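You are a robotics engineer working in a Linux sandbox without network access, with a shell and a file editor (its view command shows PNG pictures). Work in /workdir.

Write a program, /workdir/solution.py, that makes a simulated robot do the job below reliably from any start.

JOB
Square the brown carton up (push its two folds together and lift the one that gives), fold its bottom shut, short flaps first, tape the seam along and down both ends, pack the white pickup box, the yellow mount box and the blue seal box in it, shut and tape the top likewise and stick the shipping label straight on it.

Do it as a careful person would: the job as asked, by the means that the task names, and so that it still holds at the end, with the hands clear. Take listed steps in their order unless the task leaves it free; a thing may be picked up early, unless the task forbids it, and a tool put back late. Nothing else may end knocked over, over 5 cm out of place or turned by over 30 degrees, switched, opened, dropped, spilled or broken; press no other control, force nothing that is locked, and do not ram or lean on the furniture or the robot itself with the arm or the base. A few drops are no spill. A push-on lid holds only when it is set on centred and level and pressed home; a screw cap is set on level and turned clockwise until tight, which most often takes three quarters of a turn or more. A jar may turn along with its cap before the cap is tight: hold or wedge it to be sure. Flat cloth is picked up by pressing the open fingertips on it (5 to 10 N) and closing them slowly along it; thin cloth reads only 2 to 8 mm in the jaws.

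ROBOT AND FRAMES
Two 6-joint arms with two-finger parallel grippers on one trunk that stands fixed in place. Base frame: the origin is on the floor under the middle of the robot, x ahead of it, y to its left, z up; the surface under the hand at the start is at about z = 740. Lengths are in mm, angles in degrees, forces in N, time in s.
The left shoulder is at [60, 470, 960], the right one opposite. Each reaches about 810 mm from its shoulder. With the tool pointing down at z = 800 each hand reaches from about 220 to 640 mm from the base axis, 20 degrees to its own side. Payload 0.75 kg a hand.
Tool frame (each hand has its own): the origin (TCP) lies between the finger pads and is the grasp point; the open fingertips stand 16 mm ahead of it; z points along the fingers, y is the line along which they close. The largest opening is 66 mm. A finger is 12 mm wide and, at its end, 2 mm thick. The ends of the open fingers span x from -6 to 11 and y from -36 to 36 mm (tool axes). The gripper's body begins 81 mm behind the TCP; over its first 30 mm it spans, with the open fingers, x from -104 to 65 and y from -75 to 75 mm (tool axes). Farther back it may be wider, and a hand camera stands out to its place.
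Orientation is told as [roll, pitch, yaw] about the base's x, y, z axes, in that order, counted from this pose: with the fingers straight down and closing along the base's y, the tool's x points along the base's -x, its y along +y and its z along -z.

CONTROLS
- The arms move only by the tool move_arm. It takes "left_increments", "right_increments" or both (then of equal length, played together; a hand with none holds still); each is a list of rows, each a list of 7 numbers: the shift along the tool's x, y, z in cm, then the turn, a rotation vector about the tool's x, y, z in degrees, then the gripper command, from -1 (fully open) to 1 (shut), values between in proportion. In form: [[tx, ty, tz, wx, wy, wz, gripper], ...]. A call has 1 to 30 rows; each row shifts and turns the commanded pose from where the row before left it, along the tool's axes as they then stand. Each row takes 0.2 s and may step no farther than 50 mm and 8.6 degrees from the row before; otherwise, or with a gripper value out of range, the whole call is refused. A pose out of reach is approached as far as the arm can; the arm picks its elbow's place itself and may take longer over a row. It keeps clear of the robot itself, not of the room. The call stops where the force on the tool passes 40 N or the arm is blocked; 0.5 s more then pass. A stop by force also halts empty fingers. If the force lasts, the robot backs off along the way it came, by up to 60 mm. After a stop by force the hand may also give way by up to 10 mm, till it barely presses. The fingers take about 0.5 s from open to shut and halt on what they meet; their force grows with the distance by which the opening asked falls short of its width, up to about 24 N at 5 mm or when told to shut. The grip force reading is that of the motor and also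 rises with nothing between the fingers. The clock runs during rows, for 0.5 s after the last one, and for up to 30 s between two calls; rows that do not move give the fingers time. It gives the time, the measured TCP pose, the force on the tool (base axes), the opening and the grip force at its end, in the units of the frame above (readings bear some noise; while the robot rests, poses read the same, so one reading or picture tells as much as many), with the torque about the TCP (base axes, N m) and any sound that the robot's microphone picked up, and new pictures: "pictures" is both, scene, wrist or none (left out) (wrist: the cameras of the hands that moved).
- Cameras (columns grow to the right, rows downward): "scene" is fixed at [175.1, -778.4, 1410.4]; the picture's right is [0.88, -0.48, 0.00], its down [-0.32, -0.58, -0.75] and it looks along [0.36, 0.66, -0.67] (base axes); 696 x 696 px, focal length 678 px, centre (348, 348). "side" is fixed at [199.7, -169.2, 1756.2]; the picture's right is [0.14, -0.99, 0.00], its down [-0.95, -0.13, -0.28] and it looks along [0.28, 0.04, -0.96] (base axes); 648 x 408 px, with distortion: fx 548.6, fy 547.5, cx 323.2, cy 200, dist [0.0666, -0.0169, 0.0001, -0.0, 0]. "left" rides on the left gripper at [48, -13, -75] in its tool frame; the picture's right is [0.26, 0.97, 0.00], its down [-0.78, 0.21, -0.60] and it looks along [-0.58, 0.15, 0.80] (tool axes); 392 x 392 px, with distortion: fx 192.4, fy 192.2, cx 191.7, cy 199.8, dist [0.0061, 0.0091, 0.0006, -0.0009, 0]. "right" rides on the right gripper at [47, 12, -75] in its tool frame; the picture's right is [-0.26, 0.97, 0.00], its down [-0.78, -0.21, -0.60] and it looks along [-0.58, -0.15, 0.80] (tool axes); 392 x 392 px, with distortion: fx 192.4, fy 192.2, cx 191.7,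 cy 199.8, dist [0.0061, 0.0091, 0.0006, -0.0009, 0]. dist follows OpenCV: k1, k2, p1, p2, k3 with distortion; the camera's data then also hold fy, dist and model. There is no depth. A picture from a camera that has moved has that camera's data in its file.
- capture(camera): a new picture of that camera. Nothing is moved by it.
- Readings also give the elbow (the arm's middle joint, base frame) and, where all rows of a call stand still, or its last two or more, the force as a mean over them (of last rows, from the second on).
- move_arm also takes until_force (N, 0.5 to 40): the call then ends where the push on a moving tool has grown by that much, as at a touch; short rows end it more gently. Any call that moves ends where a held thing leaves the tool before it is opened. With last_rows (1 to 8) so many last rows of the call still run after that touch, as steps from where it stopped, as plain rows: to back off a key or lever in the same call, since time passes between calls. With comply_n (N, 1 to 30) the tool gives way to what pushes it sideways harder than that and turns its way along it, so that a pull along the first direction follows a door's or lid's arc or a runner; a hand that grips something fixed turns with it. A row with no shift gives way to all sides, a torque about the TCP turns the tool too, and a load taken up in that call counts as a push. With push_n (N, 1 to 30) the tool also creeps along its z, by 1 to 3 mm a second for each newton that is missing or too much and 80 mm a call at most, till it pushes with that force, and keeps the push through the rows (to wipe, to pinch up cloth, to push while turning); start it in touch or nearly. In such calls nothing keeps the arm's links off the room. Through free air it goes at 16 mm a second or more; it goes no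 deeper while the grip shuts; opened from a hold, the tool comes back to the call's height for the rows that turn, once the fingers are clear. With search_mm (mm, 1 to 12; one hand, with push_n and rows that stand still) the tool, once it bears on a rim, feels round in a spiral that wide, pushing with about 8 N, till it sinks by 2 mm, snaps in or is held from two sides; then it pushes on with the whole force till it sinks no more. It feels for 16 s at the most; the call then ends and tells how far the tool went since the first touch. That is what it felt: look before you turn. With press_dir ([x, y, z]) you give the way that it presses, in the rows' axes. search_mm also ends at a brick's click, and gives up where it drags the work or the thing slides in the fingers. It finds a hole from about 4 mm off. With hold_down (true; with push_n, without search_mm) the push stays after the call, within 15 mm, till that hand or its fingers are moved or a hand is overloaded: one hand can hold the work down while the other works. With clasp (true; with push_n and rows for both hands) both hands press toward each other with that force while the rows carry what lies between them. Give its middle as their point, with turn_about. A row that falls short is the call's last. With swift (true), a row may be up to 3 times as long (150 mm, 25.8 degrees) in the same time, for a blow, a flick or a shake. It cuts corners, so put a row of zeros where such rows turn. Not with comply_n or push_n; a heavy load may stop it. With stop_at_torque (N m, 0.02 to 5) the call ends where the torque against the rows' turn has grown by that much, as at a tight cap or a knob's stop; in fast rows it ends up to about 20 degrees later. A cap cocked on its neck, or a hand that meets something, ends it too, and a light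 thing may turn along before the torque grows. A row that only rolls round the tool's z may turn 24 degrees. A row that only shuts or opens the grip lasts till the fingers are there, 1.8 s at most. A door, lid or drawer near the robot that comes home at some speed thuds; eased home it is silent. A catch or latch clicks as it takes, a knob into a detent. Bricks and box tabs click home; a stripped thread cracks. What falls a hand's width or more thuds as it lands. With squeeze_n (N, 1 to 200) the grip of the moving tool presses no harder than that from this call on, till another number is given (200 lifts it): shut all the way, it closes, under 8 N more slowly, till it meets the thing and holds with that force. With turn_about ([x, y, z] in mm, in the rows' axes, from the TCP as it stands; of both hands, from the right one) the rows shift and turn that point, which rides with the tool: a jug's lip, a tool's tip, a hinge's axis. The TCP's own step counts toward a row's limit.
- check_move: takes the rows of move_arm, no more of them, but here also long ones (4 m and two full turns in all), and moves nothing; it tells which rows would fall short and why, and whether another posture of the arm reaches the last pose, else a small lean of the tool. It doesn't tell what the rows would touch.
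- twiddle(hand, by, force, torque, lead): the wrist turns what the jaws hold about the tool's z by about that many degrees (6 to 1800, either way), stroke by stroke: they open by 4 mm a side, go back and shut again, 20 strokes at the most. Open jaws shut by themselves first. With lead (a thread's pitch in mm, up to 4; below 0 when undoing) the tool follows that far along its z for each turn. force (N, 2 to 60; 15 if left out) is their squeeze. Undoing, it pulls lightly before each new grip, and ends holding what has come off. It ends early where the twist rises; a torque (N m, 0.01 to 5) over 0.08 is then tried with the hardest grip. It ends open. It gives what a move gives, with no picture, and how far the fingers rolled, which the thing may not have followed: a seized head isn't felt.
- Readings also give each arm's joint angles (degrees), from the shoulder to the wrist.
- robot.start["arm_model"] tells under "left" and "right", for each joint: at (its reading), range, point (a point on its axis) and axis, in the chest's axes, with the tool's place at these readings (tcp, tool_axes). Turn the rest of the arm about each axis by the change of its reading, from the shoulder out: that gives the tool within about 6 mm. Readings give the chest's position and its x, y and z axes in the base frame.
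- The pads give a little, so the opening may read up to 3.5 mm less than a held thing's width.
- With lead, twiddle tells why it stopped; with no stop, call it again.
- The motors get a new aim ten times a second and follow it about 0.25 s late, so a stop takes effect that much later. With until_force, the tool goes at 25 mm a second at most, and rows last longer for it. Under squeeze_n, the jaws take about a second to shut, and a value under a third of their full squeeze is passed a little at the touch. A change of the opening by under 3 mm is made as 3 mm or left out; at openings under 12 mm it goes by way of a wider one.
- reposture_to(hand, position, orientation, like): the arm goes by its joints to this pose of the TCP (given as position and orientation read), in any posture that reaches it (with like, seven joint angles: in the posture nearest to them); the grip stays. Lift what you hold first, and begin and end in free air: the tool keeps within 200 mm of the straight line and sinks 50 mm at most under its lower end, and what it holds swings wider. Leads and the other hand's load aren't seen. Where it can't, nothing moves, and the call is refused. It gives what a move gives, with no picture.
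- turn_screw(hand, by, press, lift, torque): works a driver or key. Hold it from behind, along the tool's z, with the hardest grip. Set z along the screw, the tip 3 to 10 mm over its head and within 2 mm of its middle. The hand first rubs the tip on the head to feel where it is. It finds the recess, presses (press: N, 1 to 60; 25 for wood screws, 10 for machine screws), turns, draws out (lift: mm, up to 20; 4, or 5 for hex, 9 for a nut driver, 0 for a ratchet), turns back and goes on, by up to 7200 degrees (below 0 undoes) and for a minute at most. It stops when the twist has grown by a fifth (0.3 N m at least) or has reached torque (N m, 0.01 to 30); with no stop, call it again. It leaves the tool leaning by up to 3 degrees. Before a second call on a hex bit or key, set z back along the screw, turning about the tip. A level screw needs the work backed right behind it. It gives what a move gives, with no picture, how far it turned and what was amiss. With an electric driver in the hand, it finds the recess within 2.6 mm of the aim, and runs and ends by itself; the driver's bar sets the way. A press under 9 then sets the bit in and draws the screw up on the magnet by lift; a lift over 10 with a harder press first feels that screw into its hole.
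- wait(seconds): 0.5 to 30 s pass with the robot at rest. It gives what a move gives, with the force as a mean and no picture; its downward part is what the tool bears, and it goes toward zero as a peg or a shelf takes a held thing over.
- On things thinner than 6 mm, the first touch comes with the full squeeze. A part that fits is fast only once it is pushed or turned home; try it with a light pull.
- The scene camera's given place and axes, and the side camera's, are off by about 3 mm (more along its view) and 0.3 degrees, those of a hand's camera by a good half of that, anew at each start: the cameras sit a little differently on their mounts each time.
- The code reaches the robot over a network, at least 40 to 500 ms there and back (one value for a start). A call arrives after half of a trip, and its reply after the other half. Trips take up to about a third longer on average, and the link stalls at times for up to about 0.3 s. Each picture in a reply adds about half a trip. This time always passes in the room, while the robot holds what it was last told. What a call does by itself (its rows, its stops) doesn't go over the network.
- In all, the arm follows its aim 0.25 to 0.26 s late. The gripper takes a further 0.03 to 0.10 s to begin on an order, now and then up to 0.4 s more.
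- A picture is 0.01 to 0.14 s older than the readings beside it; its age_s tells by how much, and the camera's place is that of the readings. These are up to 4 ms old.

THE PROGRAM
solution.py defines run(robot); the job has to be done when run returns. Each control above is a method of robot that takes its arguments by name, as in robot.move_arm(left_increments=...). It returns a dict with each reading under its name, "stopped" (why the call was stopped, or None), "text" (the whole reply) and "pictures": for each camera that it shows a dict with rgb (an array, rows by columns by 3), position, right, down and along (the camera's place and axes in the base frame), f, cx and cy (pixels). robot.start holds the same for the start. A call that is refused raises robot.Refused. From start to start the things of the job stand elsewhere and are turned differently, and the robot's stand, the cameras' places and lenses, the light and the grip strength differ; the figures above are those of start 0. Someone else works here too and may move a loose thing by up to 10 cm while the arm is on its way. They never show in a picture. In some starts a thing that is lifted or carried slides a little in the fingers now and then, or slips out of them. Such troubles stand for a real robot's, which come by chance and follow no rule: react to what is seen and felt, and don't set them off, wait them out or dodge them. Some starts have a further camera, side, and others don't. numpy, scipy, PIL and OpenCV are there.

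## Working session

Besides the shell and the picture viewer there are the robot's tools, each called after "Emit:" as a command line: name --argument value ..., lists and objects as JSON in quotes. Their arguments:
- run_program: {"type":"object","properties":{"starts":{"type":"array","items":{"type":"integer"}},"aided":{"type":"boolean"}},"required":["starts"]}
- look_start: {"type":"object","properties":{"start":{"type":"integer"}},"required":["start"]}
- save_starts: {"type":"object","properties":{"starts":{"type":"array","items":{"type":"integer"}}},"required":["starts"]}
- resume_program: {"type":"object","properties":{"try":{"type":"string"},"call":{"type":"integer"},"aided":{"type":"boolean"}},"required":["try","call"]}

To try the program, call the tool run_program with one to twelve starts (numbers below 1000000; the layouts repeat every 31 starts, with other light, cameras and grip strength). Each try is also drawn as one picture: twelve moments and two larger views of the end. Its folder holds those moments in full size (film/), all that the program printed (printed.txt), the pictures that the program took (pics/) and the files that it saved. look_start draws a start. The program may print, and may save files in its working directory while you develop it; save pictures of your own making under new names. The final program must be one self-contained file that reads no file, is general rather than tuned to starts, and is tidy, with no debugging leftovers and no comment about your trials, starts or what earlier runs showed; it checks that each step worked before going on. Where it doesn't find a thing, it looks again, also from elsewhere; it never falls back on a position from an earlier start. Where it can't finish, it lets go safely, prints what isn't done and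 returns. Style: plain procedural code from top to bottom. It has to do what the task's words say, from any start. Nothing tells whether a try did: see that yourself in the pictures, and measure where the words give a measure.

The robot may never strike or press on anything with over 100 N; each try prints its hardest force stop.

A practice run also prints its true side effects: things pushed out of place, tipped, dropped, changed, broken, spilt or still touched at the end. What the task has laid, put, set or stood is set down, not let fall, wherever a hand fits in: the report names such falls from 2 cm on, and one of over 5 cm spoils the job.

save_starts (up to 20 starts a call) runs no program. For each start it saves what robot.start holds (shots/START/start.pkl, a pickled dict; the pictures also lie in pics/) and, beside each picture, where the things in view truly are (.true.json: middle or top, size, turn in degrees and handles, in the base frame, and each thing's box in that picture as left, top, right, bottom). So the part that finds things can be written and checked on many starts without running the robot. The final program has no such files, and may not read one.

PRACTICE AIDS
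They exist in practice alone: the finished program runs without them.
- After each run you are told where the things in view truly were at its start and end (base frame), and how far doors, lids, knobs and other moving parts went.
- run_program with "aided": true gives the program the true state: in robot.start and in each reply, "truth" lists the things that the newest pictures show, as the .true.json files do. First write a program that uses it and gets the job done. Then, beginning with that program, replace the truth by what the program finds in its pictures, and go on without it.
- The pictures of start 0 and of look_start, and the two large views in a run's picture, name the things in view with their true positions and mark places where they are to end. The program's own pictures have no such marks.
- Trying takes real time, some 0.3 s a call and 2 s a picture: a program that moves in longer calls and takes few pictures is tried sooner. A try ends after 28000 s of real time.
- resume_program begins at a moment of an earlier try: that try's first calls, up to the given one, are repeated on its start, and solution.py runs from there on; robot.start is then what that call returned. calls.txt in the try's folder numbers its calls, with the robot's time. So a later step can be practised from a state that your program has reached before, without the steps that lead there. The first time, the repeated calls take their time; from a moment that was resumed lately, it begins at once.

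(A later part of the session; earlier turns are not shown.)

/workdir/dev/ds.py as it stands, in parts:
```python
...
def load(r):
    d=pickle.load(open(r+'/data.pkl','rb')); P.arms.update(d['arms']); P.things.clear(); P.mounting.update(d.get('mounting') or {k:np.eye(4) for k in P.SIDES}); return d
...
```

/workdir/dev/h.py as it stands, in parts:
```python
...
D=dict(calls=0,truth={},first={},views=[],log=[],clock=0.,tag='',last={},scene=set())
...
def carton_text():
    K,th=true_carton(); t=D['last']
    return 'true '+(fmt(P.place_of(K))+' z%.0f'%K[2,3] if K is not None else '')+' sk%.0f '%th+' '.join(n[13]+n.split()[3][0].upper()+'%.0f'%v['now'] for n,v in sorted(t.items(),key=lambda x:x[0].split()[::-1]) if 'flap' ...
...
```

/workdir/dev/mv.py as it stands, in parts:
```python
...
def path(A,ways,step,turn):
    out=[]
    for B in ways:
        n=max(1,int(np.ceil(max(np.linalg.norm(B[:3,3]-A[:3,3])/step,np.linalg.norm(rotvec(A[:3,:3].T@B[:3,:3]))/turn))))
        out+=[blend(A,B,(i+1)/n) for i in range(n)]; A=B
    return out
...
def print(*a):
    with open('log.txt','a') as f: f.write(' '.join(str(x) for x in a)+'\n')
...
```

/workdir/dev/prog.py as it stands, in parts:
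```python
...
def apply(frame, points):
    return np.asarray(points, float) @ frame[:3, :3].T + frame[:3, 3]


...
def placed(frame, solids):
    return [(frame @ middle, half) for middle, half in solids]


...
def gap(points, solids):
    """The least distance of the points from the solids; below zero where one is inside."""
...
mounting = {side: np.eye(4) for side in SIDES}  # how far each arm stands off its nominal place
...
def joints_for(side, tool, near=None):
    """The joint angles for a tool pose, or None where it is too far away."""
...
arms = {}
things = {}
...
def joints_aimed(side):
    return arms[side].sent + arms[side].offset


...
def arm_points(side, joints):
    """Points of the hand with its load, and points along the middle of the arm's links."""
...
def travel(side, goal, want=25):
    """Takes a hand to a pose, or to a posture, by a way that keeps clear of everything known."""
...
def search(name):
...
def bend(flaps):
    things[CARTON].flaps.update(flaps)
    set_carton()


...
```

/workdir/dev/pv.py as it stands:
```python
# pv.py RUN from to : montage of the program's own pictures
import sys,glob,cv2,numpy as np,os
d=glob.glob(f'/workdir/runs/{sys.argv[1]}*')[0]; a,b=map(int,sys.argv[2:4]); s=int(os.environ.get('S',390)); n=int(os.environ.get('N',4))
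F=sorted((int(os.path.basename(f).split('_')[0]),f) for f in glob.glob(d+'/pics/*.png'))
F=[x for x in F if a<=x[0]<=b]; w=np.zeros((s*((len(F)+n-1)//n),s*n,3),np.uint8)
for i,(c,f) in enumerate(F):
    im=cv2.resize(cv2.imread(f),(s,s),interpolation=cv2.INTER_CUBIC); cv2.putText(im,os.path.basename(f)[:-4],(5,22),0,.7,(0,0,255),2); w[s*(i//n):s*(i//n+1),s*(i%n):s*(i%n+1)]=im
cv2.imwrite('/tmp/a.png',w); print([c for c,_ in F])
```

View /tmp/b.png

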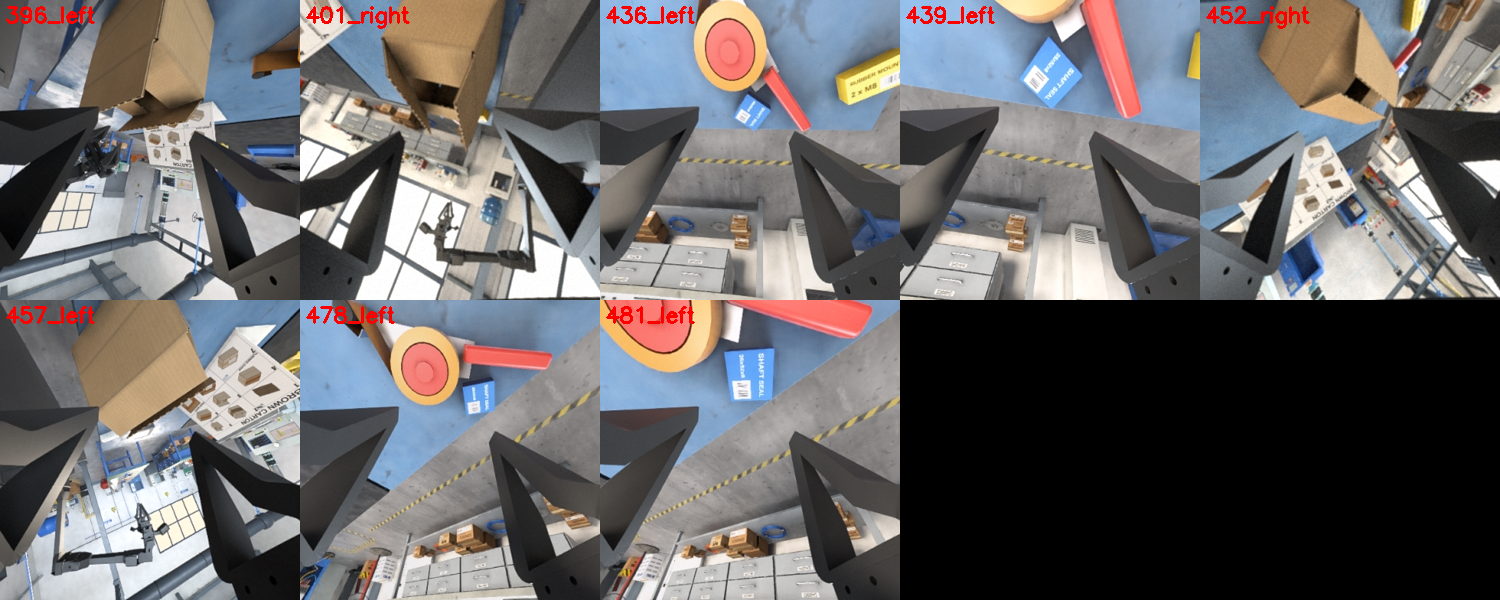

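View /tmp/a.png

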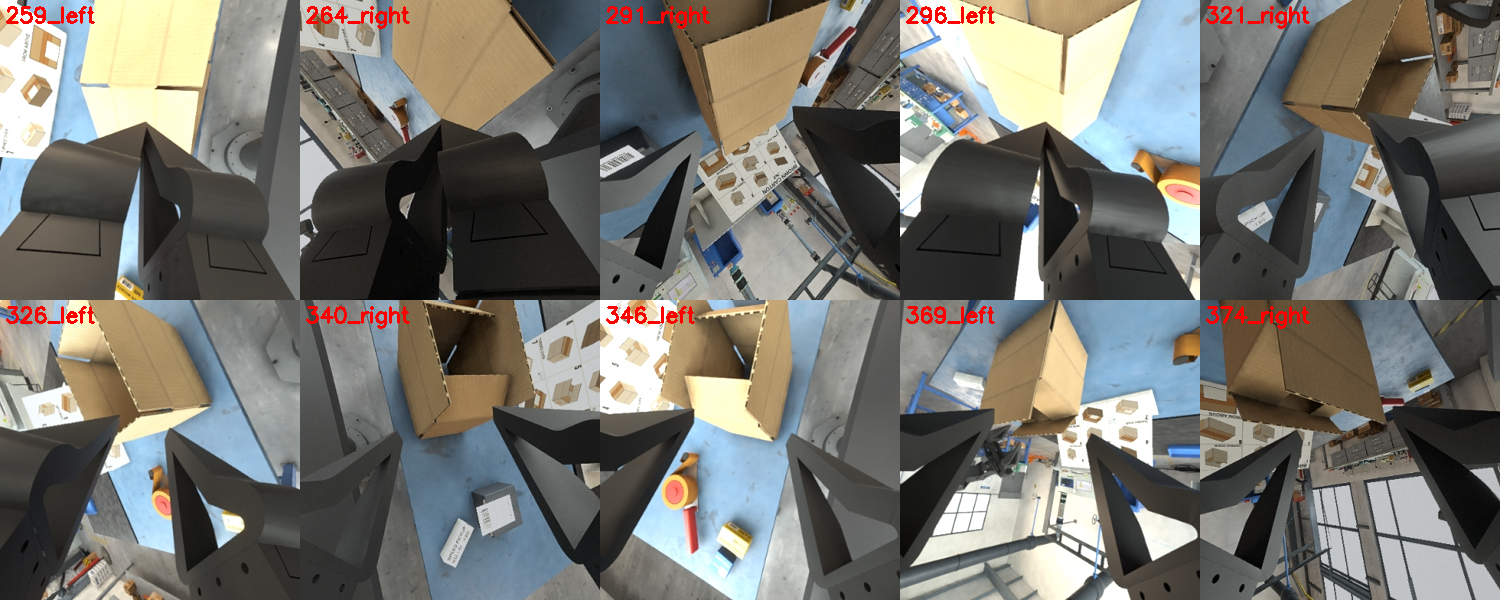

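```bash
cd /workdir; python3 - <<'E'
import pickle,json,glob,numpy as np,os
np.set_printoptions(suppress=True,precision=0)
for s in (243,245,247):
    d=pickle.load(open(f'/workdir/shots/{s}/start.pkl','rb'))
    print(s,np.array(d['arm_model']['left']['point'][:2]),d['chest position'] if 'chest position' in d else '')
for run,a,b in (('243',290,450),('245',370,760)):
  for f in sorted(glob.glob(f'runs/099_start{run}/pics/*.json'),key=lambda f:int(os.path.basename(f).split('_')[0])):
    n=int(os.path.basename(f).split('_')[0])
    if a<=n<=b:
        j=json.load(open(f)); print(os.path.basename(f)[:-5],np.array(j['position']),np.round(j['along'],2).tolist())
E
grep -n "def look_at" -A22 dev/p/3_survey.py; grep -n SHOULDER dev/p/0_geometry.py
```

```text
243 [[ 60. 470. -48.]
 [ 60. 470.   0.]] [-0.1, -0.2, 960.0]
245 [[ 60. 470. -48.]
 [ 60. 470.   0.]] [-0.2, -0.1, 960.0]
247 [[ 60. 470. -48.]
 [ 60. 470.   0.]] [-0.1, 0.1, 960.0]
291_right [ 195. -227. 1057.] [0.89, 0.27, -0.36]
296_left [ 208.  159. 1056.] [0.87, -0.37, -0.33]
321_right [ 201. -165. 1136.] [0.71, 0.07, -0.7]
326_left [ 194.  177. 1134.] [0.76, -0.04, -0.65]
340_right [ 253. -155. 1162.] [0.33, 0.04, -0.94]
346_left [ 244.  166. 1162.] [0.39, 0.03, -0.92]
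369_left [ 219.  239. 1086.] [0.71, -0.69, -0.15]
374_right [ 223. -222. 1085.] [0.71, 0.69, -0.14]
395_right [ 188. -194. 1105.] [0.86, 0.35, -0.36]
401_left [ 184.  207. 1103.] [0.88, -0.35, -0.33]
421_right [ 189. -194. 1104.] [0.86, 0.35, -0.36]
427_left [ 184.  207. 1102.] [0.88, -0.34, -0.33]
442_right [ 220. -239. 1106.] [0.91, 0.19, -0.36]
448_left [ 247.  118. 1102.] [0.88, -0.34, -0.33]
372_right [ 200. -223. 1058.] [0.89, 0.25, -0.37]
377_left [ 215.  168. 1057.] [0.86, -0.29, -0.41]
402_right [ 200. -165. 1135.] [0.72, 0.04, -0.69]
407_left [ 197.  184. 1135.] [0.68, -0.03, -0.73]
423_right [ 237. -160. 1161.] [0.34, -0.0, -0.94]
428_left [ 236.  180. 1159.] [0.29, -0.01, -0.96]
451_left [ 238.  270. 1087.] [0.34, -0.92, -0.19]
457_right [ 207. -232. 1086.] [0.7, 0.7, -0.17]
490_left [ 532.  298. 1059.] [0.03, 0.53, -0.85]
493_left [394. 296. 968.] [0.07, 0.53, -0.84]
499_left [504. 372. 901.] [-0.05, -0.23, -0.97]
557_left [ 236.  180. 1159.] [0.29, -0.02, -0.96]
562_right [ 244. -255. 1090.] [0.3, 0.93, -0.2]
580_left [ 198.  249. 1082.] [0.72, -0.67, -0.18]
585_right [ 294. -216. 1147.] [-0.22, 0.6, -0.77]
591_right [ 336. -560. 1169.] [-0.08, -0.61, -0.79]
594_right [ 389. -542. 1136.] [0.61, 0.46, -0.64]
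598_right [ 306. -408. 1168.] [0.28, 0.52, -0.81]
602_right [ 396. -186. 1134.] [0.42, -0.59, -0.68]
605_right [ 293.  -58. 1165.] [0.1, -0.61, -0.79]
610_left [ 336.  564. 1169.] [-0.06, 0.54, -0.84]
613_left [ 385.  545. 1130.] [0.62, -0.5, -0.6]
616_left [ 304.  410. 1163.] [0.26, -0.57, -0.78]
620_left [ 394.  191. 1134.] [0.37, 0.56, -0.74]
623_left [ 293.   60. 1166.] [0.05, 0.58, -0.81]
631_right [ 246. -252. 1090.] [0.3, 0.93, -0.2]
636_left [ 183.  212. 1105.] [0.86, -0.29, -0.41]
641_left [ 373.  292. 1116.] [0.27, -0.32, -0.91]
644_left [ 343.  105. 1163.] [0.53, -0.08, -0.85]
649_right [ 334. -279. 1086.] [0.58, 0.48, -0.66]
652_right [ 369. -137. 1144.] [0.19, 0.75, -0.64]
674_right [ 312. -237. 1068.] [-0.03, 0.89, -0.45]
680_left [ 304.  264. 1064.] [0.01, -0.91, -0.41]
704_right [ 200. -164. 1063.] [0.72, 0.04, -0.69]
709_left [ 201.  186. 1064.] [0.69, -0.02, -0.73]
726_right [ 250. -155. 1089.] [0.34, -0.01, -0.94]
731_left [ 250.  180. 1087.] [0.29, -0.0, -0.96]
737_right [ 319. -481.  968.] [0.62, -0.25, -0.75]
742_right [ 335. -485.  879.] [0.56, -0.22, -0.8]
73:def look_at(side, target, tilt, towards, distance, high=15):
74-    """A view of the target from about that direction and distance, in the handiest posture that has room."""
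75-    solids, choice = obstacles(), []
76-    for lean, turn, roll, back in product((0, 12, -12, 25), (0, 25, -25), range(-135, 181, 45), (0, 50)):
77-        joints = joints_for(side, gaze(target, tilt + lean, towards + turn, roll, distance + back, high))
78-        if margin(joints) > 6 and joints[2] > 15:
79-            cost = abs(lean) + abs(turn) * sin(abs(tilt)) + back / 4 + np.abs(joints - joints_aimed(side)).max() / 12
80-            choice.append((cost, joints))
81-    for _, joints in sorted(choice, key=lambda entry: entry[0]):
82-        if clearance(side, [joints], solids) > 30:
83-            return view_from(side, joints)
84-    raise OutOfSight(f"the {side} hand finds no place to look from")
85-
86-
87-def side_of(point):
88-    return LEFT if point[1] > 0 else RIGHT
89-
90-
91-def sweep(side, spots):
92-    rest(OTHER[side])
93-    views = []
94-    for x, y, tilt, roll in spots:
95-        goal = gaze(np.array([x, -SIGN[side] * y, TABLE]), tilt, 0, SIGN[side] * roll, 350)
157:SHOULDER = {LEFT: np.array([60.0, 470, 960]), RIGHT: np.array([60.0, -470, 960])}
193:    elbow = SHOULDER[side] + upper @ UPPER_ARM
196:    points = np.array([SHOULDER[side], SHOULDER[side], elbow, wrist, wrist, wrist])
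208:    wrist = apply(tool, -HAND * Z) - SHOULDER[side]
246:    hinge = np.cross(unit((tip - SHOULDER[side]) * (1, 1, 0)), Z)
249:        if norm(apply(inverse(mounting[side]) @ leant, -HAND * Z) - SHOULDER[side]) < REACH - spare:
```

```bash
cd /workdir; S=300 N=5 python3 dev/pv.py 099_start245 550 660; cp /tmp/a.png /tmp/b.png; S=300 N=5 python3 dev/pv.py 099_start243 390 450; sed -n 1,72p dev/p/3_survey.py; grep -n "def brown" -B3 -A28 dev/p/2_vision.py
```

```text
[557, 562, 580, 585, 591, 594, 598, 602, 605, 610, 613, 616, 620, 623, 631, 636, 641, 644, 649, 652]
[395, 401, 421, 427, 442, 448]

# ---------------------------------------------------------------- finding the things

WORKSPACE = (130, -720), (800, 640)
UNSEEN = [cuboid((0, -900, 700), (900, 900, 830)), cuboid((590, -900, 700), (900, 900, 1010))]


def gun_stencil(x, y):
    out = np.minimum(np.hypot(x - 37, y - 7.5) - 38, np.maximum(np.abs(x + 86) - 65, np.abs(y + 20) - 12))
    return out < 0, (out >= 0) & (out < 14)


def leaflet_stencil(x, y):
    inside = (np.abs(x - 30) < 30) & (np.abs(y) < 210)
    return inside, (np.abs(x - 15) < 45) & (np.abs(y) < 240) & ~inside


def box_look(name, tint):
    """The sides of a box may lie in deep shadow, so that only its top has the tint."""
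    length, width, height = BOXES[name]
    top = cuboid((-length / 2, -width / 2, height - 0.5), (length / 2, width / 2, height))
    return tint, height, oblong(length, width, 12), [[top], SHAPES[name]], range(-90, 90, 6)


# Of each thing: its tint, the height and the stencil of that tint from above, the tinted shapes and its turns.
LOOKS = {FEEDER: (white, 75, oblong(114, 76, 14), [[LABEL]], range(-90, 90, 5)),
         GUN: (red, 48, gun_stencil, [GUN_RED], range(-180, 180, 4)),
         **{name: box_look(name, tint) for name, tint in zip(BOXES, (white, yellow, blue))}}


def footprint(frame, solids):
    return cv2.convexHull(corners(placed(frame, solids)).reshape(-1, 3)[:, :2].astype(np.float32))[:, 0]


def blot(evidence, points, but=()):
    """The evidence without the cells on which known things stand."""
    evidence, cell = evidence.copy(), points[1, 0, 0] - points[0, 0, 0]
    for name, thing in things.items():
        if name not in but and thing.frame is not None:
            for part in [thing.solids] if name == CARTON else ([solid] for solid in thing.solids):
                cells = (footprint(thing.frame, part) - points[0, 0, :2]) / cell
                cv2.fillConvexPoly(evidence, np.round(cells[:, ::-1]).astype(np.int32), 0)
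    return evidence


def locate(name, views, area=WORKSPACE, least_support=0.55):
    """The frame of a thing that the views show within the area, or None."""
    tint, height, stencil, shapes, yaws = LOOKS[name]
    evidence, points = from_above(views, tint, TABLE + height, area, 3)
    in_reach = np.min([np.linalg.norm((points - shoulder)[..., :2], axis=2) for shoulder in SHOULDER.values()], 0) < 720
    evidence, found = blot(evidence * in_reach, points, [name]), []

    def with_stickers(view):
        return np.maximum(tint(view), white(view)) if name in BOXES else tint(view)

    def shape(values):
        return placed(shifted(on_table(*values[:3]), values[3] * Z), solids)

    for _ in range(3):
        guess, merit = best_place(evidence, points, stencil, 175 if name == GUN else 80, yaws)
        evidence = evidence * (np.linalg.norm(points[..., :2] - guess[:2], axis=2) > 45)
        for turn, solids in product((0, -14, 14), shapes) if merit > 0.25 else ():
            values, support, in_sight = fit_shape(views, with_stickers, shape, [*guess + (0, 0, turn), 0],
                                                  np.array([5, 5, 5, 2]), reaches=(8, 5, 3, 2.5))
            if support >= least_support and in_sight > 25:
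                found.append((merit + support, *values[:3]))
            if support > 0.85:
                break
    note(name, np.array(max(found)[1:]) if found else np.zeros(3), max(found)[0] if found else 0.0)
    return on_table(*max(found)[1:]) if found else None


66-    return view
67-
68-
69:def brown(view):
70-    red, green, blue = np.moveaxis(view.colour, 2, 0)
71-    return (red - blue) / (red + green + blue + 150) / 0.12
72-
73-
74-def unprinted(score):
75-    return cv2.morphologyEx(score, cv2.MORPH_CLOSE, cv2.getStructuringElement(cv2.MORPH_ELLIPSE, (5, 5)))
76-
77-
78-def white(view):
79-    return unprinted(np.minimum(view.red / 0.55, (view.blue + 0.15) / 0.3))
80-
81-
82-def yellow(view):
83-    red, green, blue = np.moveaxis(view.colour, 2, 0)
84-    bleached = np.minimum((green - blue - 10) / 20, (green - red + 20) / 10)
85-    return unprinted(np.maximum((2.2 * view.green - 1.2 * view.red - view.blue) / 0.25, np.minimum(bleached, 1.2)))
86-
87-
88-def blue(view):
89-    bleached = np.minimum((view.green - view.red - 0.03) / 0.12, (view.colour[..., 2] - 225) / 12)
90-    return unprinted(np.maximum((1.7 * view.blue - 0.7 * view.red) / 0.25, np.minimum(bleached, 1.2)))
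91-
92-
93-def red(view):
94-    return (view.red + view.blue - 2 * view.green - 0.15) / 0.4
95-
96-
97-def tabletop(view):
```

View /tmp/b.png

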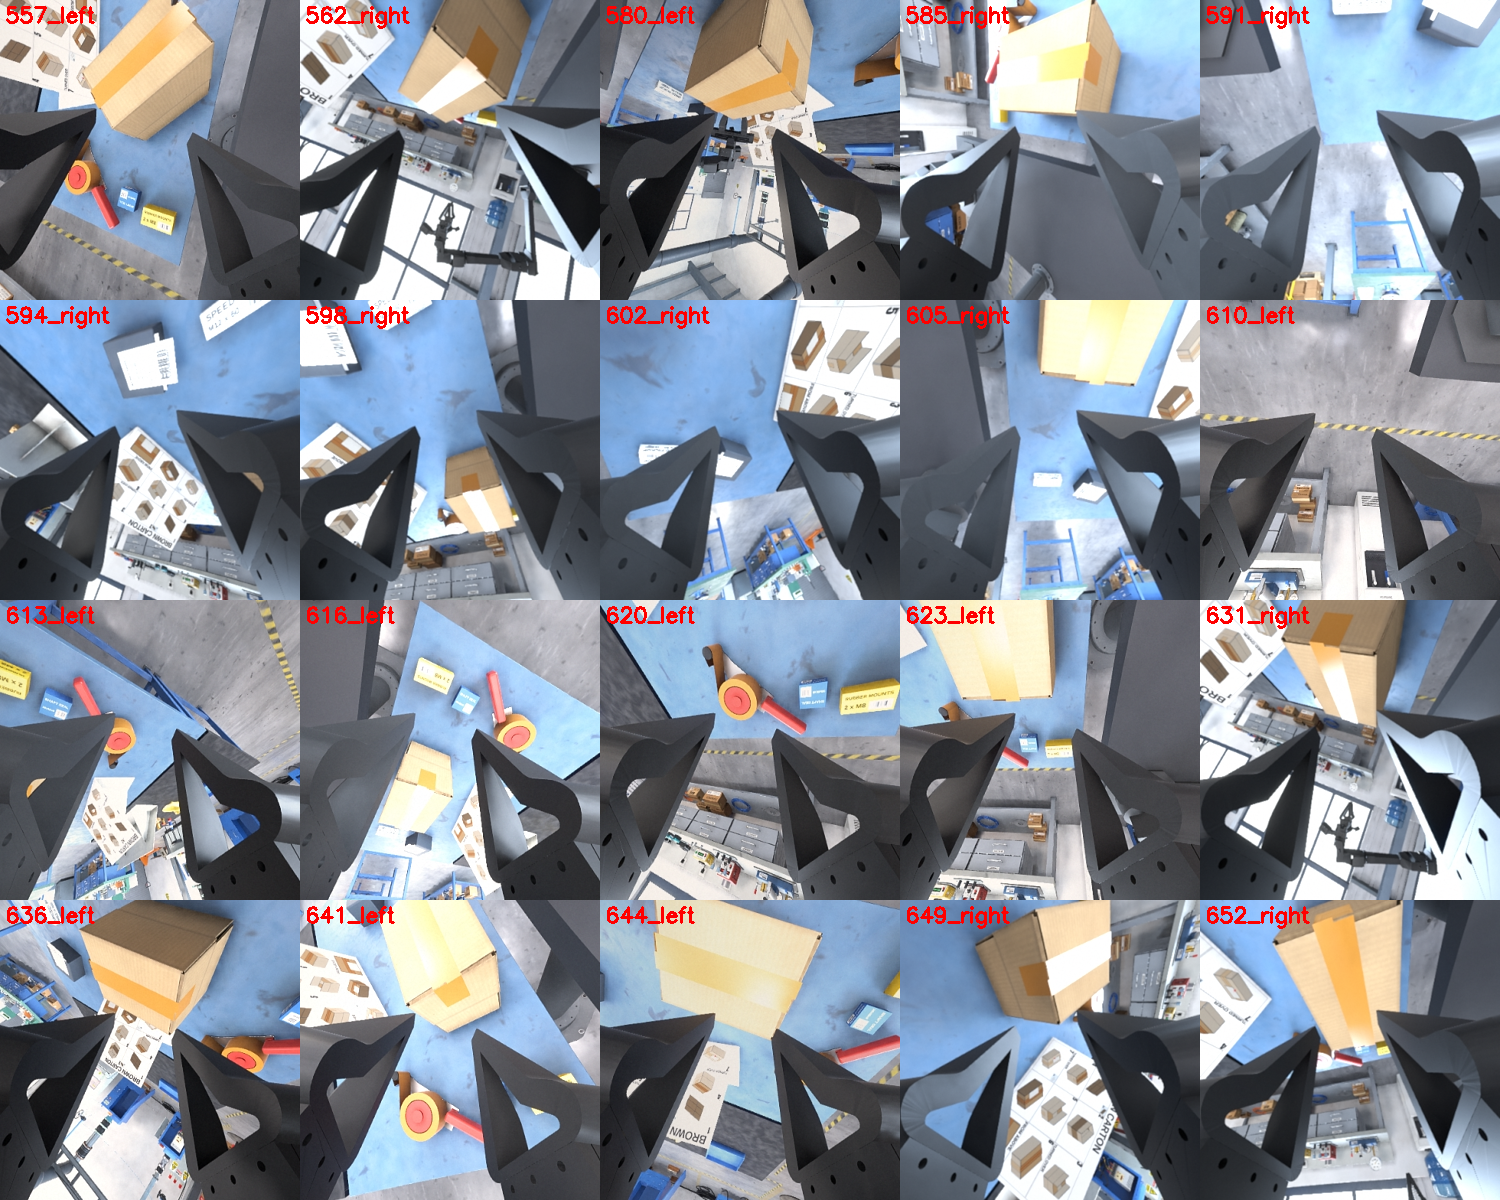

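View /tmp/a.png

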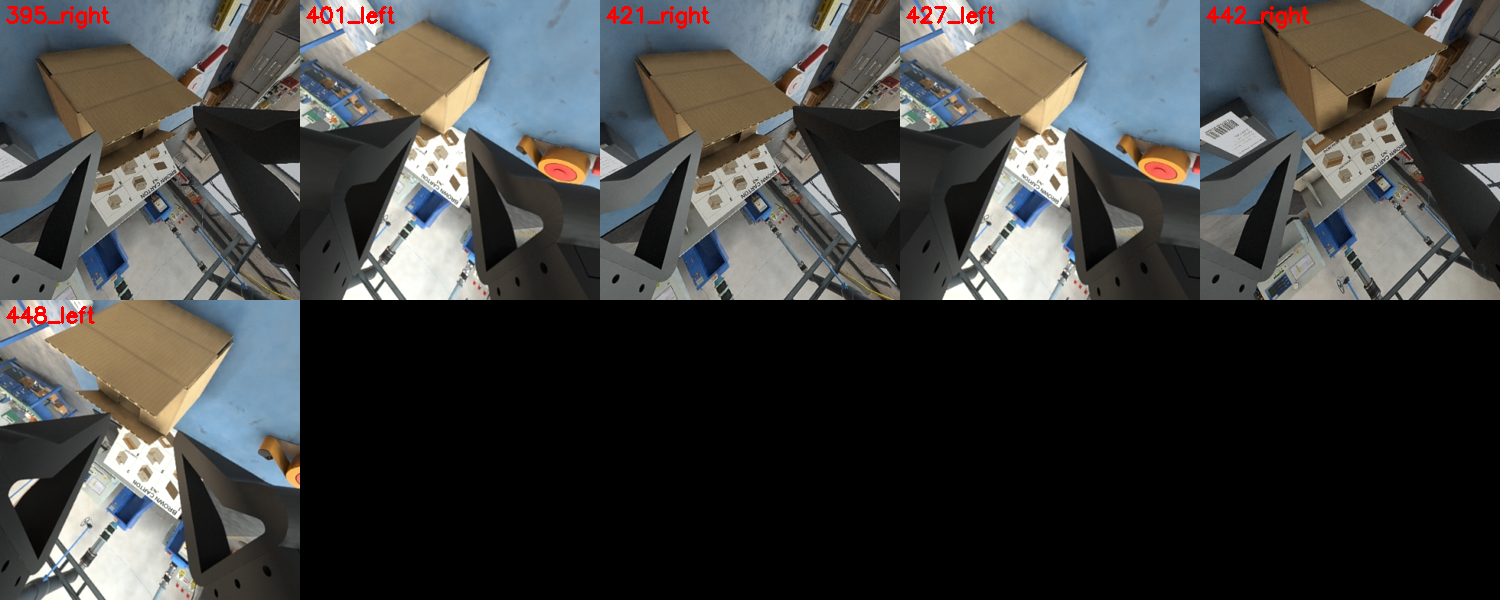

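```bash
cd /workdir; python3 - <<'E'
import glob,re,numpy as np
from collections import defaultdict
S=defaultdict(list)
for d in sorted(glob.glob('runs/09[048]_*'))+sorted(glob.glob('runs/088_*')):
    last=None; step=None; spot=None; n=0; packed=False
    for l in open(d+'/log.txt'):
        w=l.split()
        if w[2]=='>>':
            step=w[3]
            if step=='pack': packed=True
        if w[2]=='plan':
            m=re.search(r'\[(\S+) (\S+)\]',l); spot=np.array([float(m[1]),float(m[2])])
        m=re.match(r'\d+ \d+ (?:brown )?carton \[(\S+) (\S+) (\S+) .*?\] (\S+)',l)
        if m:
            p=np.array([float(m[i]) for i in (1,2,3)])
            if last is not None and step in('start_back_flap','fold_short_flaps','stand_up','tip_over'):
                S[step,packed].append((np.hypot(*(p-last)[:2]) if step not in('stand_up','tip_over') else np.hypot(*(p[:2]-spot)),d[5:],p-last if step not in('stand_up','tip_over') else np.r_[p[:2]-spot,p[2]+90]))
            S['merit',0].append((-float(m[4]),d[5:],step))
            last=p
for k,v in S.items():
    v.sort(key=lambda x:-x[0]); print(k,len(v),'median %.2f'%np.median([x[0] for x in v]))
    for x in v[:7]: print('    %.2f'%x[0],x[1],x[2])
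E
grep -n "" runs/099_start243/calls.txt | sed -n 315,345p | cut -d: -f2 | tr '\n' ';'; ls runs/099_start243/film
```

```text
('merit', 0) 903 median -1.15
    -0.66 088_start7 free_hands
    -0.66 088_start7 free_hands
    -0.76 088_start7 put
    -0.97 090_start13 swing
    -0.97 090_start22 swing
    -0.97 088_start20 swing
    -0.98 088_start2 swing
('stand_up', False) 92 median 2.24
    25.02 088_start15 [25.  1.  0.]
    22.09 098_start125 [22.  2.  0.]
    19.03 088_start28 [19. -1. -1.]
    19.00 098_start222 [19.  0. -1.]
    18.11 090_start13 [18. -2. -2.]
    17.26 094_start125 [17.  3.  0.]
    17.03 098_start230 [17. -1.  0.]
('fold_short_flaps', False) 46 median 2.00
    4.24 088_start26 [3. 3. 1.]
    3.16 094_start48 [3. 1. 2.]
    3.00 098_start125 [0. 3. 1.]
    2.83 090_start27 [ 2. -2.  1.]
    2.83 094_start53 [2. 2. 1.]
    2.83 094_start60 [2. 2. 0.]
    2.83 098_start237 [2. 2. 1.]
('start_back_flap', False) 46 median 3.00
    73.01 094_start132 [ 29. -67.   0.]
    6.40 088_start5 [-5. -4.  0.]
    5.83 090_start14 [-3. -5.  0.]
    5.39 088_start26 [-5. -2.  0.]
    5.00 098_start222 [-4. -3.  1.]
    5.00 088_start15 [-5.  0.  1.]
    5.00 088_start2 [-3. -4.  0.]
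('tip_over', False) 46 median 45.00
    49.37 090_start7 [49.  6. -2.]
    48.26 098_start125 [48.  5. -1.]
    48.17 094_start125 [48.  4. -2.]
    48.17 088_start7 [48.  4. -2.]
    48.01 094_start120 [48.  1.  0.]
    47.38 094_start131 [47.  6. -2.]
    47.10 094_start53 [47.  3.  0.]
('fold_short_flaps', True) 40 median 1.41
    6.08 098_start125 [-1.  6.  0.]
    5.10 094_start125 [ 1.  5. -1.]
    5.00 098_start230 [ 4.  3. -2.]
    3.16 098_start114 [ 3. -1. -1.]
    2.83 088_start25 [ 2.  2. -1.]
    2.24 090_start13 [1. 2. 0.]
    2.24 090_start14 [ 1.  2. -1.]
('start_back_flap', True) 40 median 2.00
    4.12 090_start14 [-1. -4.  0.]
    3.61 090_start23 [-2.  3.  0.]
    3.61 094_start143 [-2.  3.  0.]
    3.61 098_start114 [-3. -2.  0.]
    3.61 098_start230 [-3. -2.  1.]
    3.61 088_start25 [-2. -3.  0.]
    3.16 090_start19 [-1.  3.  0.]
315 639.4 s move_arm;316 640.8 s move_arm;317 642.1 s move_arm;318 643.3 s move_arm;319 644.7 s move_arm;320 646.1 s move_arm;321 647.4 s move_arm;322 648.5 s move_arm;323 651.0 s move_arm;324 654.6 s move_arm;325 655.4 s reposture_to;326 655.6 s capture;327 659.4 s move_arm;328 660.3 s reposture_to;329 663.9 s move_arm;330 664.7 s reposture_to;331 664.9 s capture;332 668.7 s move_arm;333 669.6 s reposture_to;334 678.6 s move_arm;335 683.1 s move_arm;336 684.0 s reposture_to;337 684.9 s move_arm;338 685.8 s move_arm;339 686.7 s move_arm;340 687.9 s move_arm;341 690.9 s move_arm;342 691.7 s move_arm;343 693.2 s move_arm;344 694.1 s move_arm;345 695.3 s move_arm;00_0s.png
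01_27s.png
02_57s.png
03_102s.png
04_138s.png
05_200s.png
06_250s.png
07_312s.png
08_392s.png
09_544s.png
10_679s.png
11_819s.png
```

```bash
cd /workdir; grep -n "start_back_flap" -B4 -A14 runs/094_start132/log.txt | head -40 | cut -c1-170; ls runs/094_start132 | grep -v ck | head -60 | tr '\n' ' '; cat dev/fr.py; cat dev/views.py
```

```text
57-287 534 scene brown carton true [412 25 -90] z866 sk90 
58-287 534 >> fold_short_flaps
59-306 581 brown carton [412 27 -90 88 56 55] 1.20 true [413 26 -90] z866 sk88 lB51 rB50
60-307 581 scene brown carton true [413 26 -90] z866 sk88 lB51
61:307 581 >> start_back_flap
62-316 605 rolled [62 -31 20] [-61 -31 20]
63-335 638 brown carton [441 -40 -90 86 50 55 37] 1.05 true [435 -44 -93] z866 sk88 bB34 lB82 rB88
64-336 638 scene brown carton true [435 -44 -93] z867 sk88 rB88
65-336 638 >> shut_long_flaps
66-352 678 back flap down [54 -46 4] [54 -35 9]
67-361 698 long flaps [-16 23 6] [54 -44 4]
68-363 704 held [56 -14 0]
69-364 704 scene held true [399 42 -130] z866 sk87 bB90 fB52 lB90 rB90 bT-2 fT5
70-364 704 >> run_tape
71-364 704 >> pick tape gun left
72-369 716 tape gun [653 332 -72] 2 err [-1 2 -0]
73-374 723 tape gun [652 331 -72] 1.44 err [-2 1 -0]
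74-384 746 roller [10 190 -45] [11 190 -42] [-1 0 -2] 
75-385 749 roller [10 109 -45] [9 115 -48] [0 -4 -0] 
--
201-760 1440 scene brown carton true  sk87 
202-760 1440 >> fold_short_flaps
203-781 1486 brown carton [422 26 -92 91 -15 -14 53 53] 1.13 true [424 25 -92] z792 sk89 bB90 fB90 lB90 bT-14 fT-17 lT50 rT49
204-782 1486 scene brown carton true  sk87 
205:782 1486 >> start_back_flap
206-792 1510 rolled [62 -29 17] [-61 -27 17]
207-810 1547 brown carton [422 23 -92 92 -15 37] 1.10 true [425 24 -92] z792 sk89 bB90 fB90 lB90 bT-14 fT36 lT86 rT84
208-811 1547 scene brown carton true  sk87 
209-811 1547 >> shut_long_flaps
210-811 1547 >> swing
211-833 1598 brown carton [411 29 -136 91 -16 37] 1.14 true [413 29 -136] z792 sk89 bB90 fB90 lB90 rB90 bT-14 fT34 lT86 rT84
212-834 1598 scene brown carton true  sk87 
213-849 1630 back flap down [53 -41 2] [54 -35 9]
214-859 1653 long flaps [-15 23 3] [53 -41 2]
215-861 1660 held [53 -0 -2]
216-862 1660 scene held true [415 28 -135] z792 sk89 bB90 fB90 lB90 bT90 fT90 lT90 rT90
217-862 1660 >> run_tape
218-862 1660 >> pick tape gun left
219-866 1669 tape gun [655 325 -73] 2 err [-2 2 -0]
calls.txt data.pkl film film.png log.txt pics printed.txt s0160_brown_carton.jpg s0189_brown_carton.jpg s0228_brown_carton.jpg s0258_brown_carton.jpg s0287_brown_carton.jpg s0307_brown_carton.jpg s0336_brown_carton.jpg s0364_held.jpg s0449_brown_carton.jpg s0467_held.jpg s0541_brown_carton.jpg s0565_brown_carton.jpg s0582_tape.jpg s0610_brown_carton.jpg s0638_brown_carton.jpg s0660_brown_carton.jpg s0760_brown_carton.jpg s0782_brown_carton.jpg s0811_brown_carton.jpg s0834_brown_carton.jpg s0862_held.jpg s0938_brown_carton.jpg s0963_brown_carton.jpg s0980_tape.jpg s0993_peeled.jpg s1021_laid.jpg s1044_end.jpg solution.py # fr.py RUN from to : readings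 per call (tip position, tip minus aim, force)
import sys; sys.path.insert(0,'/workdir/dev')
import pickle,glob,numpy as np, prog as P
f=lambda v:'['+' '.join('%.0f'%x for x in v)+']'
d=pickle.load(open(glob.glob(f'/workdir/runs/{sys.argv[1]}*')[0]+'/data.pkl','rb')); L=d['log']; P.arms.update(d['arms']); P.mounting.update(d['mounting'])
sides=[s for s in P.SIDES if len(sys.argv)<5 or s[0]==sys.argv[4]]
for i,(c,n,tag,r,_) in enumerate(L):
    if not int(sys.argv[2])<=c<=int(sys.argv[3]) or 'left_position' not in r: continue
    s='%d %s '%(c,n[:4]); 
    for side in sides:
        a=P.arms[side]; sent=L[min(i+1,len(L)-1)][4][side]; a.read=sent; P.take_readings(r); p=P.apply(P.tool_now(side),P.TIP)
        s+='%s %s e%s F%s o%.1f '%(side[0],f(p-(0,0,740)),f(p-P.apply(P.tool_pose(side,sent+a.offset),P.TIP)),f(r[side+'_force']),r[side+'_opening'])
    print(s,(r['stopped'] or '')[:40])
import sys,pickle,glob,numpy as np,cv2
sys.path.insert(0,'/workdir/dev'); import prog as P
d=pickle.load(open(glob.glob(f'/workdir/runs/{sys.argv[1]}*')[0]+'/data.pkl','rb'))
V=[v for v in d['views'] if any(abs(v.call-int(c))<=0 for c in sys.argv[2:])] if len(sys.argv)>2 else []
if len(sys.argv)<3: print([(v.call,v.side[0],v.tag[:6]) for v in d["views"]])
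if V:
    n=min(3,len(V)); s=1500//max(n,2); w=np.zeros((s*((len(V)+n-1)//n),s*n,3),np.uint8)
    for i,v in enumerate(V): w[s*(i//n):s*(i//n+1),s*(i%n):s*(i%n+1)]=cv2.resize(v.rgb[...,::-1],(s,s),interpolation=cv2.INTER_CUBIC)
    cv2.imwrite('/tmp/a.png',w)
```

```bash
cd /workdir; python3 dev/fr.py 094_start132 313 335; echo; python3 dev/fr.py 094_start132 798 802; sed -n 313,336p runs/094_start132/calls.txt | tr '\n' ';'
```

```text
313 move l [468 124 205] e[0 -0 2] F[2 1 5] o66.0 r [469 -68 206] e[0 1 2] F[-0 -0 3] o66.0  
314 move l [467 124 203] e[-1 -0 1] F[-8 2 1] o66.0 r [469 -69 204] e[0 1 3] F[1 0 3] o66.0  
315 move l [465 107 174] e[1 -3 12] F[2 -2 8] o66.0 r [467 -51 172] e[1 4 13] F[0 1 7] o66.0  
316 move l [442 90 196] e[4 -3 17] F[6 -3 9] o65.3 r [442 -34 196] e[3 5 19] F[8 6 9] o65.3  
317 move l [438 90 192] e[2 -5 16] F[6 -4 9] o55.1 r [439 -34 192] e[1 7 18] F[6 6 7] o54.8  
318 move l [435 91 188] e[1 -7 15] F[9 -5 7] o44.6 r [436 -35 187] e[0 8 17] F[9 9 6] o44.6  
319 move l [432 92 184] e[-0 -9 15] F[6 -7 6] o35.3 r [432 -37 183] e[-1 10 17] F[9 9 7] o34.6  
320 move l [431 93 184] e[0 -11 18] F[10 -9 8] o26.7 r [431 -38 182] e[-1 11 19] F[10 10 7] o29.7  
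321 move l [431 93 186] e[1 -12 22] F[10 -8 9] o24.8 r [431 -38 184] e[0 13 23] F[8 9 8] o28.4  
322 move l [433 93 189] e[-2 -6 13] F[-6 2 4] o39.9 r [432 -37 188] e[-3 7 15] F[-5 -0 3] o39.6  
323 move l [439 87 202] e[-2 -2 9] F[-7 4 1] o65.3 r [439 -33 202] e[-3 2 9] F[-8 -4 -0] o65.7  
324 move l [443 144 245] e[1 -1 -2] F[10 -6 -3] o65.7 r [445 -89 244] e[1 1 -3] F[12 8 -2] o65.7  
325 move l [299 191 310] e[-143 45 63] F[6 -5 4] o65.7 r [444 -90 244] e[1 0 -3] F[9 5 -2] o65.7  
326 move l [294 190 314] e[-0 0 2] F[6 -6 3] o65.7 r [444 -90 244] e[0 0 -3] F[8 5 -3] o65.7  
327 repo l [294 190 314] e[-0 0 1] F[6 -5 3] o65.7 r [444 -90 244] e[0 0 -3] F[8 5 -2] o65.7  
329 move l [353 447 415] e[-1 -0 -1] F[-6 1 -7] o65.7 r [444 -90 245] e[0 -0 -3] F[6 4 -2] o65.7  
330 repo l [353 449 414] e[-1 1 -1] F[-6 0 -8] o65.7 r [444 -90 245] e[0 -0 -2] F[8 4 -2] o65.7  
331 move l [353 449 415] e[-1 1 -1] F[-6 1 -5] o65.7 r [295 -138 310] e[1 1 0] F[5 6 2] o65.7  
332 repo l [353 448 415] e[-1 1 -0] F[-4 0 -5] o65.7 r [295 -138 310] e[1 0 0] F[5 7 2] o65.7  
334 move l [354 448 415] e[-0 1 -0] F[-3 1 -3] o65.7 r [354 -448 414] e[-1 -0 -2] F[-6 0 -8] o65.7  
335 repo l [354 448 415] e[-0 1 0] F[-4 1 -4] o65.7 r [354 -448 416] e[-0 -0 -1] F[-6 -1 -8] o65.7  

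798 move l [447 94 114] e[1 -4 9] F[-3 0 3] o39.6 r [441 -43 114] e[-1 3 11] F[-8 -3 4] o39.9  
799 move l [453 86 128] e[0 -2 5] F[-6 3 1] o65.7 r [449 -35 129] e[-0 2 8] F[-8 -6 2] o65.7  
800 move l [458 142 172] e[0 -1 -4] F[11 -5 -5] o65.7 r [450 -91 173] e[-0 1 -3] F[11 7 -6] o66.0  
801 move l [457 142 173] e[-1 -1 -3] F[8 -4 -5] o65.7 r [312 -141 242] e[0 1 1] F[7 7 0] o66.0  
802 repo l [457 142 173] e[-1 -1 -3] F[8 -4 -5] o65.7 r [312 -141 242] e[-0 1 1] F[5 8 0] o66.0  
313 595.4 s move_arm;314 596.3 s move_arm;315 598.7 s move_arm;316 605.1 s move_arm;317 606.4 s move_arm;318 607.2 s move_arm;319 608.2 s move_arm;320 609.5 s move_arm;321 610.8 s move_arm;322 612.2 s move_arm;323 613.5 s move_arm;324 615.9 s move_arm;325 622.6 s move_arm;326 623.4 s move_arm;327 624.2 s reposture_to;328 624.3 s capture;329 628.1 s move_arm;330 628.9 s reposture_to;331 632.5 s move_arm;332 633.3 s reposture_to;333 633.4 s capture;334 637.3 s move_arm;335 638.1 s reposture_to;336 642.2 s capture;
```

```bash
cd /workdir; cat > /tmp/t1.py <<'E'
import sys; sys.path.insert(0,'/workdir/dev')
import pickle,glob,numpy as np, prog as P
np.set_printoptions(suppress=True,precision=0,linewidth=200)
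run='094_start132'
d=pickle.load(open(f'/workdir/runs/{run}/data.pkl','rb')); L={x[0]:x for x in d['log']}
c=pickle.load(open(f'/workdir/runs/{run}/ck307.pkl','rb'))
P.arms.update(c['arms']); P.things.update(c['things']); P.mounting.update(c['mounting']); vars(P.world).update(c['world'])
P.bend({**dict.fromkeys(P.SHORT_FLAPS,85.0),P.BACK:32.0})
for k in range(322,334):
    r=L[k][3]
    if 'left_joint angles' in r: print(k,np.delete(r['left_joint angles'],2),np.delete(r['right_joint angles'],2),[ (a,b) for a,b in r.items() if 'reach' in a or a=='heard'])
for s in P.SIDES: P.arms[s].sent=L[325][4][s]; P.arms[s].read=L[325][4][s]; P.arms[s].opening=P.arms[s].jaws=66
end=L[328][4]['left']+P.arms['left'].offset
print('offset',P.arms['left'].offset,'end',end)
def mv(*st,**k):
    q=P.joints_aimed('left')
    for s in st:
        q=P.joints_for('left',s['left'],q)
        h,l=P.arm_points('left',q); sol=P.placed(P.things[P.CARTON].frame,P.things[P.CARTON].solids)
        print(q,P.apply(s['left'],P.TIP),'hand %.0f links %.0f'%(P.gap(h,sol),P.gap(l,sol)-30))
P.move=mv; P.restate=lambda s:None; P.note=print
P.travel('left',end)
E
python3 /tmp/t1.py; sed -n 1,94p dev/p/1a_shapes.py | grep -n "def hand_points" -B22 -A14; grep -n "def hand_points" dev/p/*.py
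```

```text
322 [29. 23. 98. 65. 50.  5.] [35. 28. 90. 63. 48. 16.] []
323 [29. 23. 95. 64. 50.  8.] [35. 28. 87. 61. 48. 18.] []
324 [22. 16. 98. 60. 58. 10.] [29. 20. 91. 59. 55. 19.] []
325 [ 49. -25. 124.   3.  36. -48.] [29. 20. 91. 59. 55. 19.] []
326 [ 50. -27. 125.   1.  35. -49.] [29. 20. 91. 59. 55. 19.] []
327 [ 50. -27. 126.   1.  35. -49.] [28. 20. 91. 59. 55. 19.] []
329 [  5. -16.  85.  -1.  99.   3.] [28. 20. 91. 59. 55. 19.] []
330 [  5. -16.  85.  -1.  99.   3.] [28. 20. 91. 59. 55. 19.] []
331 [  5. -16.  85.  -1.  99.   3.] [ 55. -18. 119.  -2.  33.   3.] []
332 [  5. -16.  85.  -1.  99.   3.] [ 55. -18. 119.  -2.  33.   2.] []
offset [-0.  1.  0.  1.  1.  2.] end [ 50. -26. 126.   2.  36. -47.]
way 1 4
[19. 14. 98. 59. 62. 13.] [ 444.  164. 1002.] hand 48 links 224
[17. 12. 98. 58. 65. 13.] [ 443.  183. 1016.] hand 68 links 247
[14. 10. 98. 57. 68. 14.] [ 442.  202. 1029.] hand 89 links 270
[ 17.   8. 100.  53.  66.   9.] [ 427.  197. 1025.] hand 82 links 264
[ 19.   5. 102.  49.  64.   5.] [ 413.  193. 1022.] hand 81 links 259
[ 22.   2. 104.  45.  61.   1.] [ 399.  191. 1020.] hand 81 links 251
[ 24.  -0. 106.  41.  59.  -4.] [ 387.  190. 1019.] hand 67 links 245
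[ 27.  -3. 108.  37.  57.  -8.] [ 375.  189. 1018.] hand 56 links 241
[ 29.  -5. 110.  33.  55. -12.] [ 364.  189. 1019.] hand 51 links 239
[ 32.  -8. 112.  29.  52. -17.] [ 354.  189. 1020.] hand 50 links 238
[ 35. -10. 114.  25.  50. -21.] [ 345.  190. 1022.] hand 52 links 240
[ 37. -13. 116.  21.  48. -26.] [ 336.  191. 1025.] hand 56 links 243
[ 40. -16. 118.  17.  45. -30.] [ 327.  191. 1029.] hand 63 links 247
[ 42. -18. 120.  14.  43. -34.] [ 319.  191. 1034.] hand 70 links 253
[ 45. -21. 122.  10.  41. -39.] [ 311.  191. 1039.] hand 79 links 260
[ 47. -23. 124.   6.  38. -43.] [ 303.  191. 1046.] hand 87 links 267
[ 50. -26. 126.   2.  36. -47.] [ 294.  190. 1052.] hand 96 links 276
dev/p/0_geometry.py:180:def hand_points(opening):
```

```bash
cd /workdir; cat > /tmp/t2.py <<'E'
import sys; sys.path.insert(0,'/workdir/dev')
from h import *
run='094_start132'
d=pickle.load(open(f'/workdir/runs/{run}/data.pkl','rb'))
for v in d['views']:
    if 280<v.call<400:
        D['last']=v.truth; print(v.call,v.side,carton_text())
E
python3 /tmp/t2.py; python3 dev/fr.py 094_start132 307 313; sed -n 165,188p dev/p/0_geometry.py; python3 - <<'E'
import cv2,numpy as np
a=[cv2.resize(cv2.imread(f'/workdir/runs/094_start132/{n}'),(600,600)) for n in ('s0307_brown_carton.jpg','s0336_brown_carton.jpg')]
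cv2.imwrite('/tmp/a.png',np.hstack(a))
E
```

```text
284 left true [412 25 -90] z866 sk90 bT2
299 right true [413 26 -90] z866 sk88 lB51 rB50
304 left true [413 26 -90] z866 sk88 lB51 rB50
328 left true [441 -39 -90] z866 sk88 bB34 lB82 rB88
333 right true [435 -44 -93] z866 sk88 bB34 lB82 rB88
369 left true [399 42 -130] z866 sk87 bB90 fB52 lB90 rB90 bT-2 fT5
374 left true [399 42 -130] z866 sk88 bB90 fB52 lB90 rB90 bT-2
308 move l [353 447 414] e[-1 -0 -1] F[-6 1 -7] o66.0 r [354 -447 417] e[-0 0 0] F[-1 -0 -1] o66.0  
309 move l [468 127 275] e[-0 2 2] F[0 0 4] o66.0 r [354 -447 417] e[-0 0 0] F[-1 0 -1] o66.0  
310 repo l [468 126 273] e[0 2 -0] F[-1 0 2] o66.0 r [354 -447 417] e[-0 0 0] F[-1 1 -0] o66.0  
311 move l [468 126 273] e[-0 2 -1] F[-1 -0 2] o66.0 r [467 -70 275] e[-2 -1 1] F[-9 -5 -0] o66.0  
312 repo l [468 126 273] e[-0 2 -1] F[-1 0 1] o66.0 r [468 -70 275] e[-1 -1 2] F[-9 -7 -1] o66.0  
313 move l [468 124 205] e[0 -0 2] F[2 1 5] o66.0 r [469 -68 206] e[0 1 2] F[-0 -0 3] o66.0  
DOWN = np.diag([-1.0, 1, -1])
OPEN = 66.0
mounting = {side: np.eye(4) for side in SIDES}  # how far each arm stands off its nominal place

# Points of the hand, in the tool's frame.
TIP, PAD, TIP_EDGE = np.array([3.5, 0, 16]), np.array([3.5, 0, 10]), np.array([9.5, 0, 16])
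HAND_BODY = np.vstack([
    wire([cuboid((-43, -75, -102), (27, 75, -81)), cuboid((36, -24, -95), (62, 24, -68)),
          cuboid((-123, -33, -137), (-60, 33, -93))], 10),
    wire([cuboid((-45, -32, -170), (28, 32, -102)), cuboid((-28, -28, -225), (28, 28, -170))], 28)])
FINGER = np.vstack([np.vstack([np.linspace(tip, (x, y, -50), 10), np.linspace((x, y, -58), (x, y, -74), 3)])
                    for tip, x, y in (((-2.5, 0, 16), -33, 0), ((9.5, 0, 16), 26, 0),
                                      ((-2.5, 2, 16), -33, 27), ((9.5, 2, 16), 26, 27))])


def hand_points(opening):
    finger = FINGER + Y * opening / 2
    return np.vstack([HAND_BODY, finger, finger * (1, -1, 1)])


def chain(side, joints):
    """The tool's pose, and a point on each joint's axis with that axis."""
    s = SIGN[side]
    waist = rz(s * joints[0])
```

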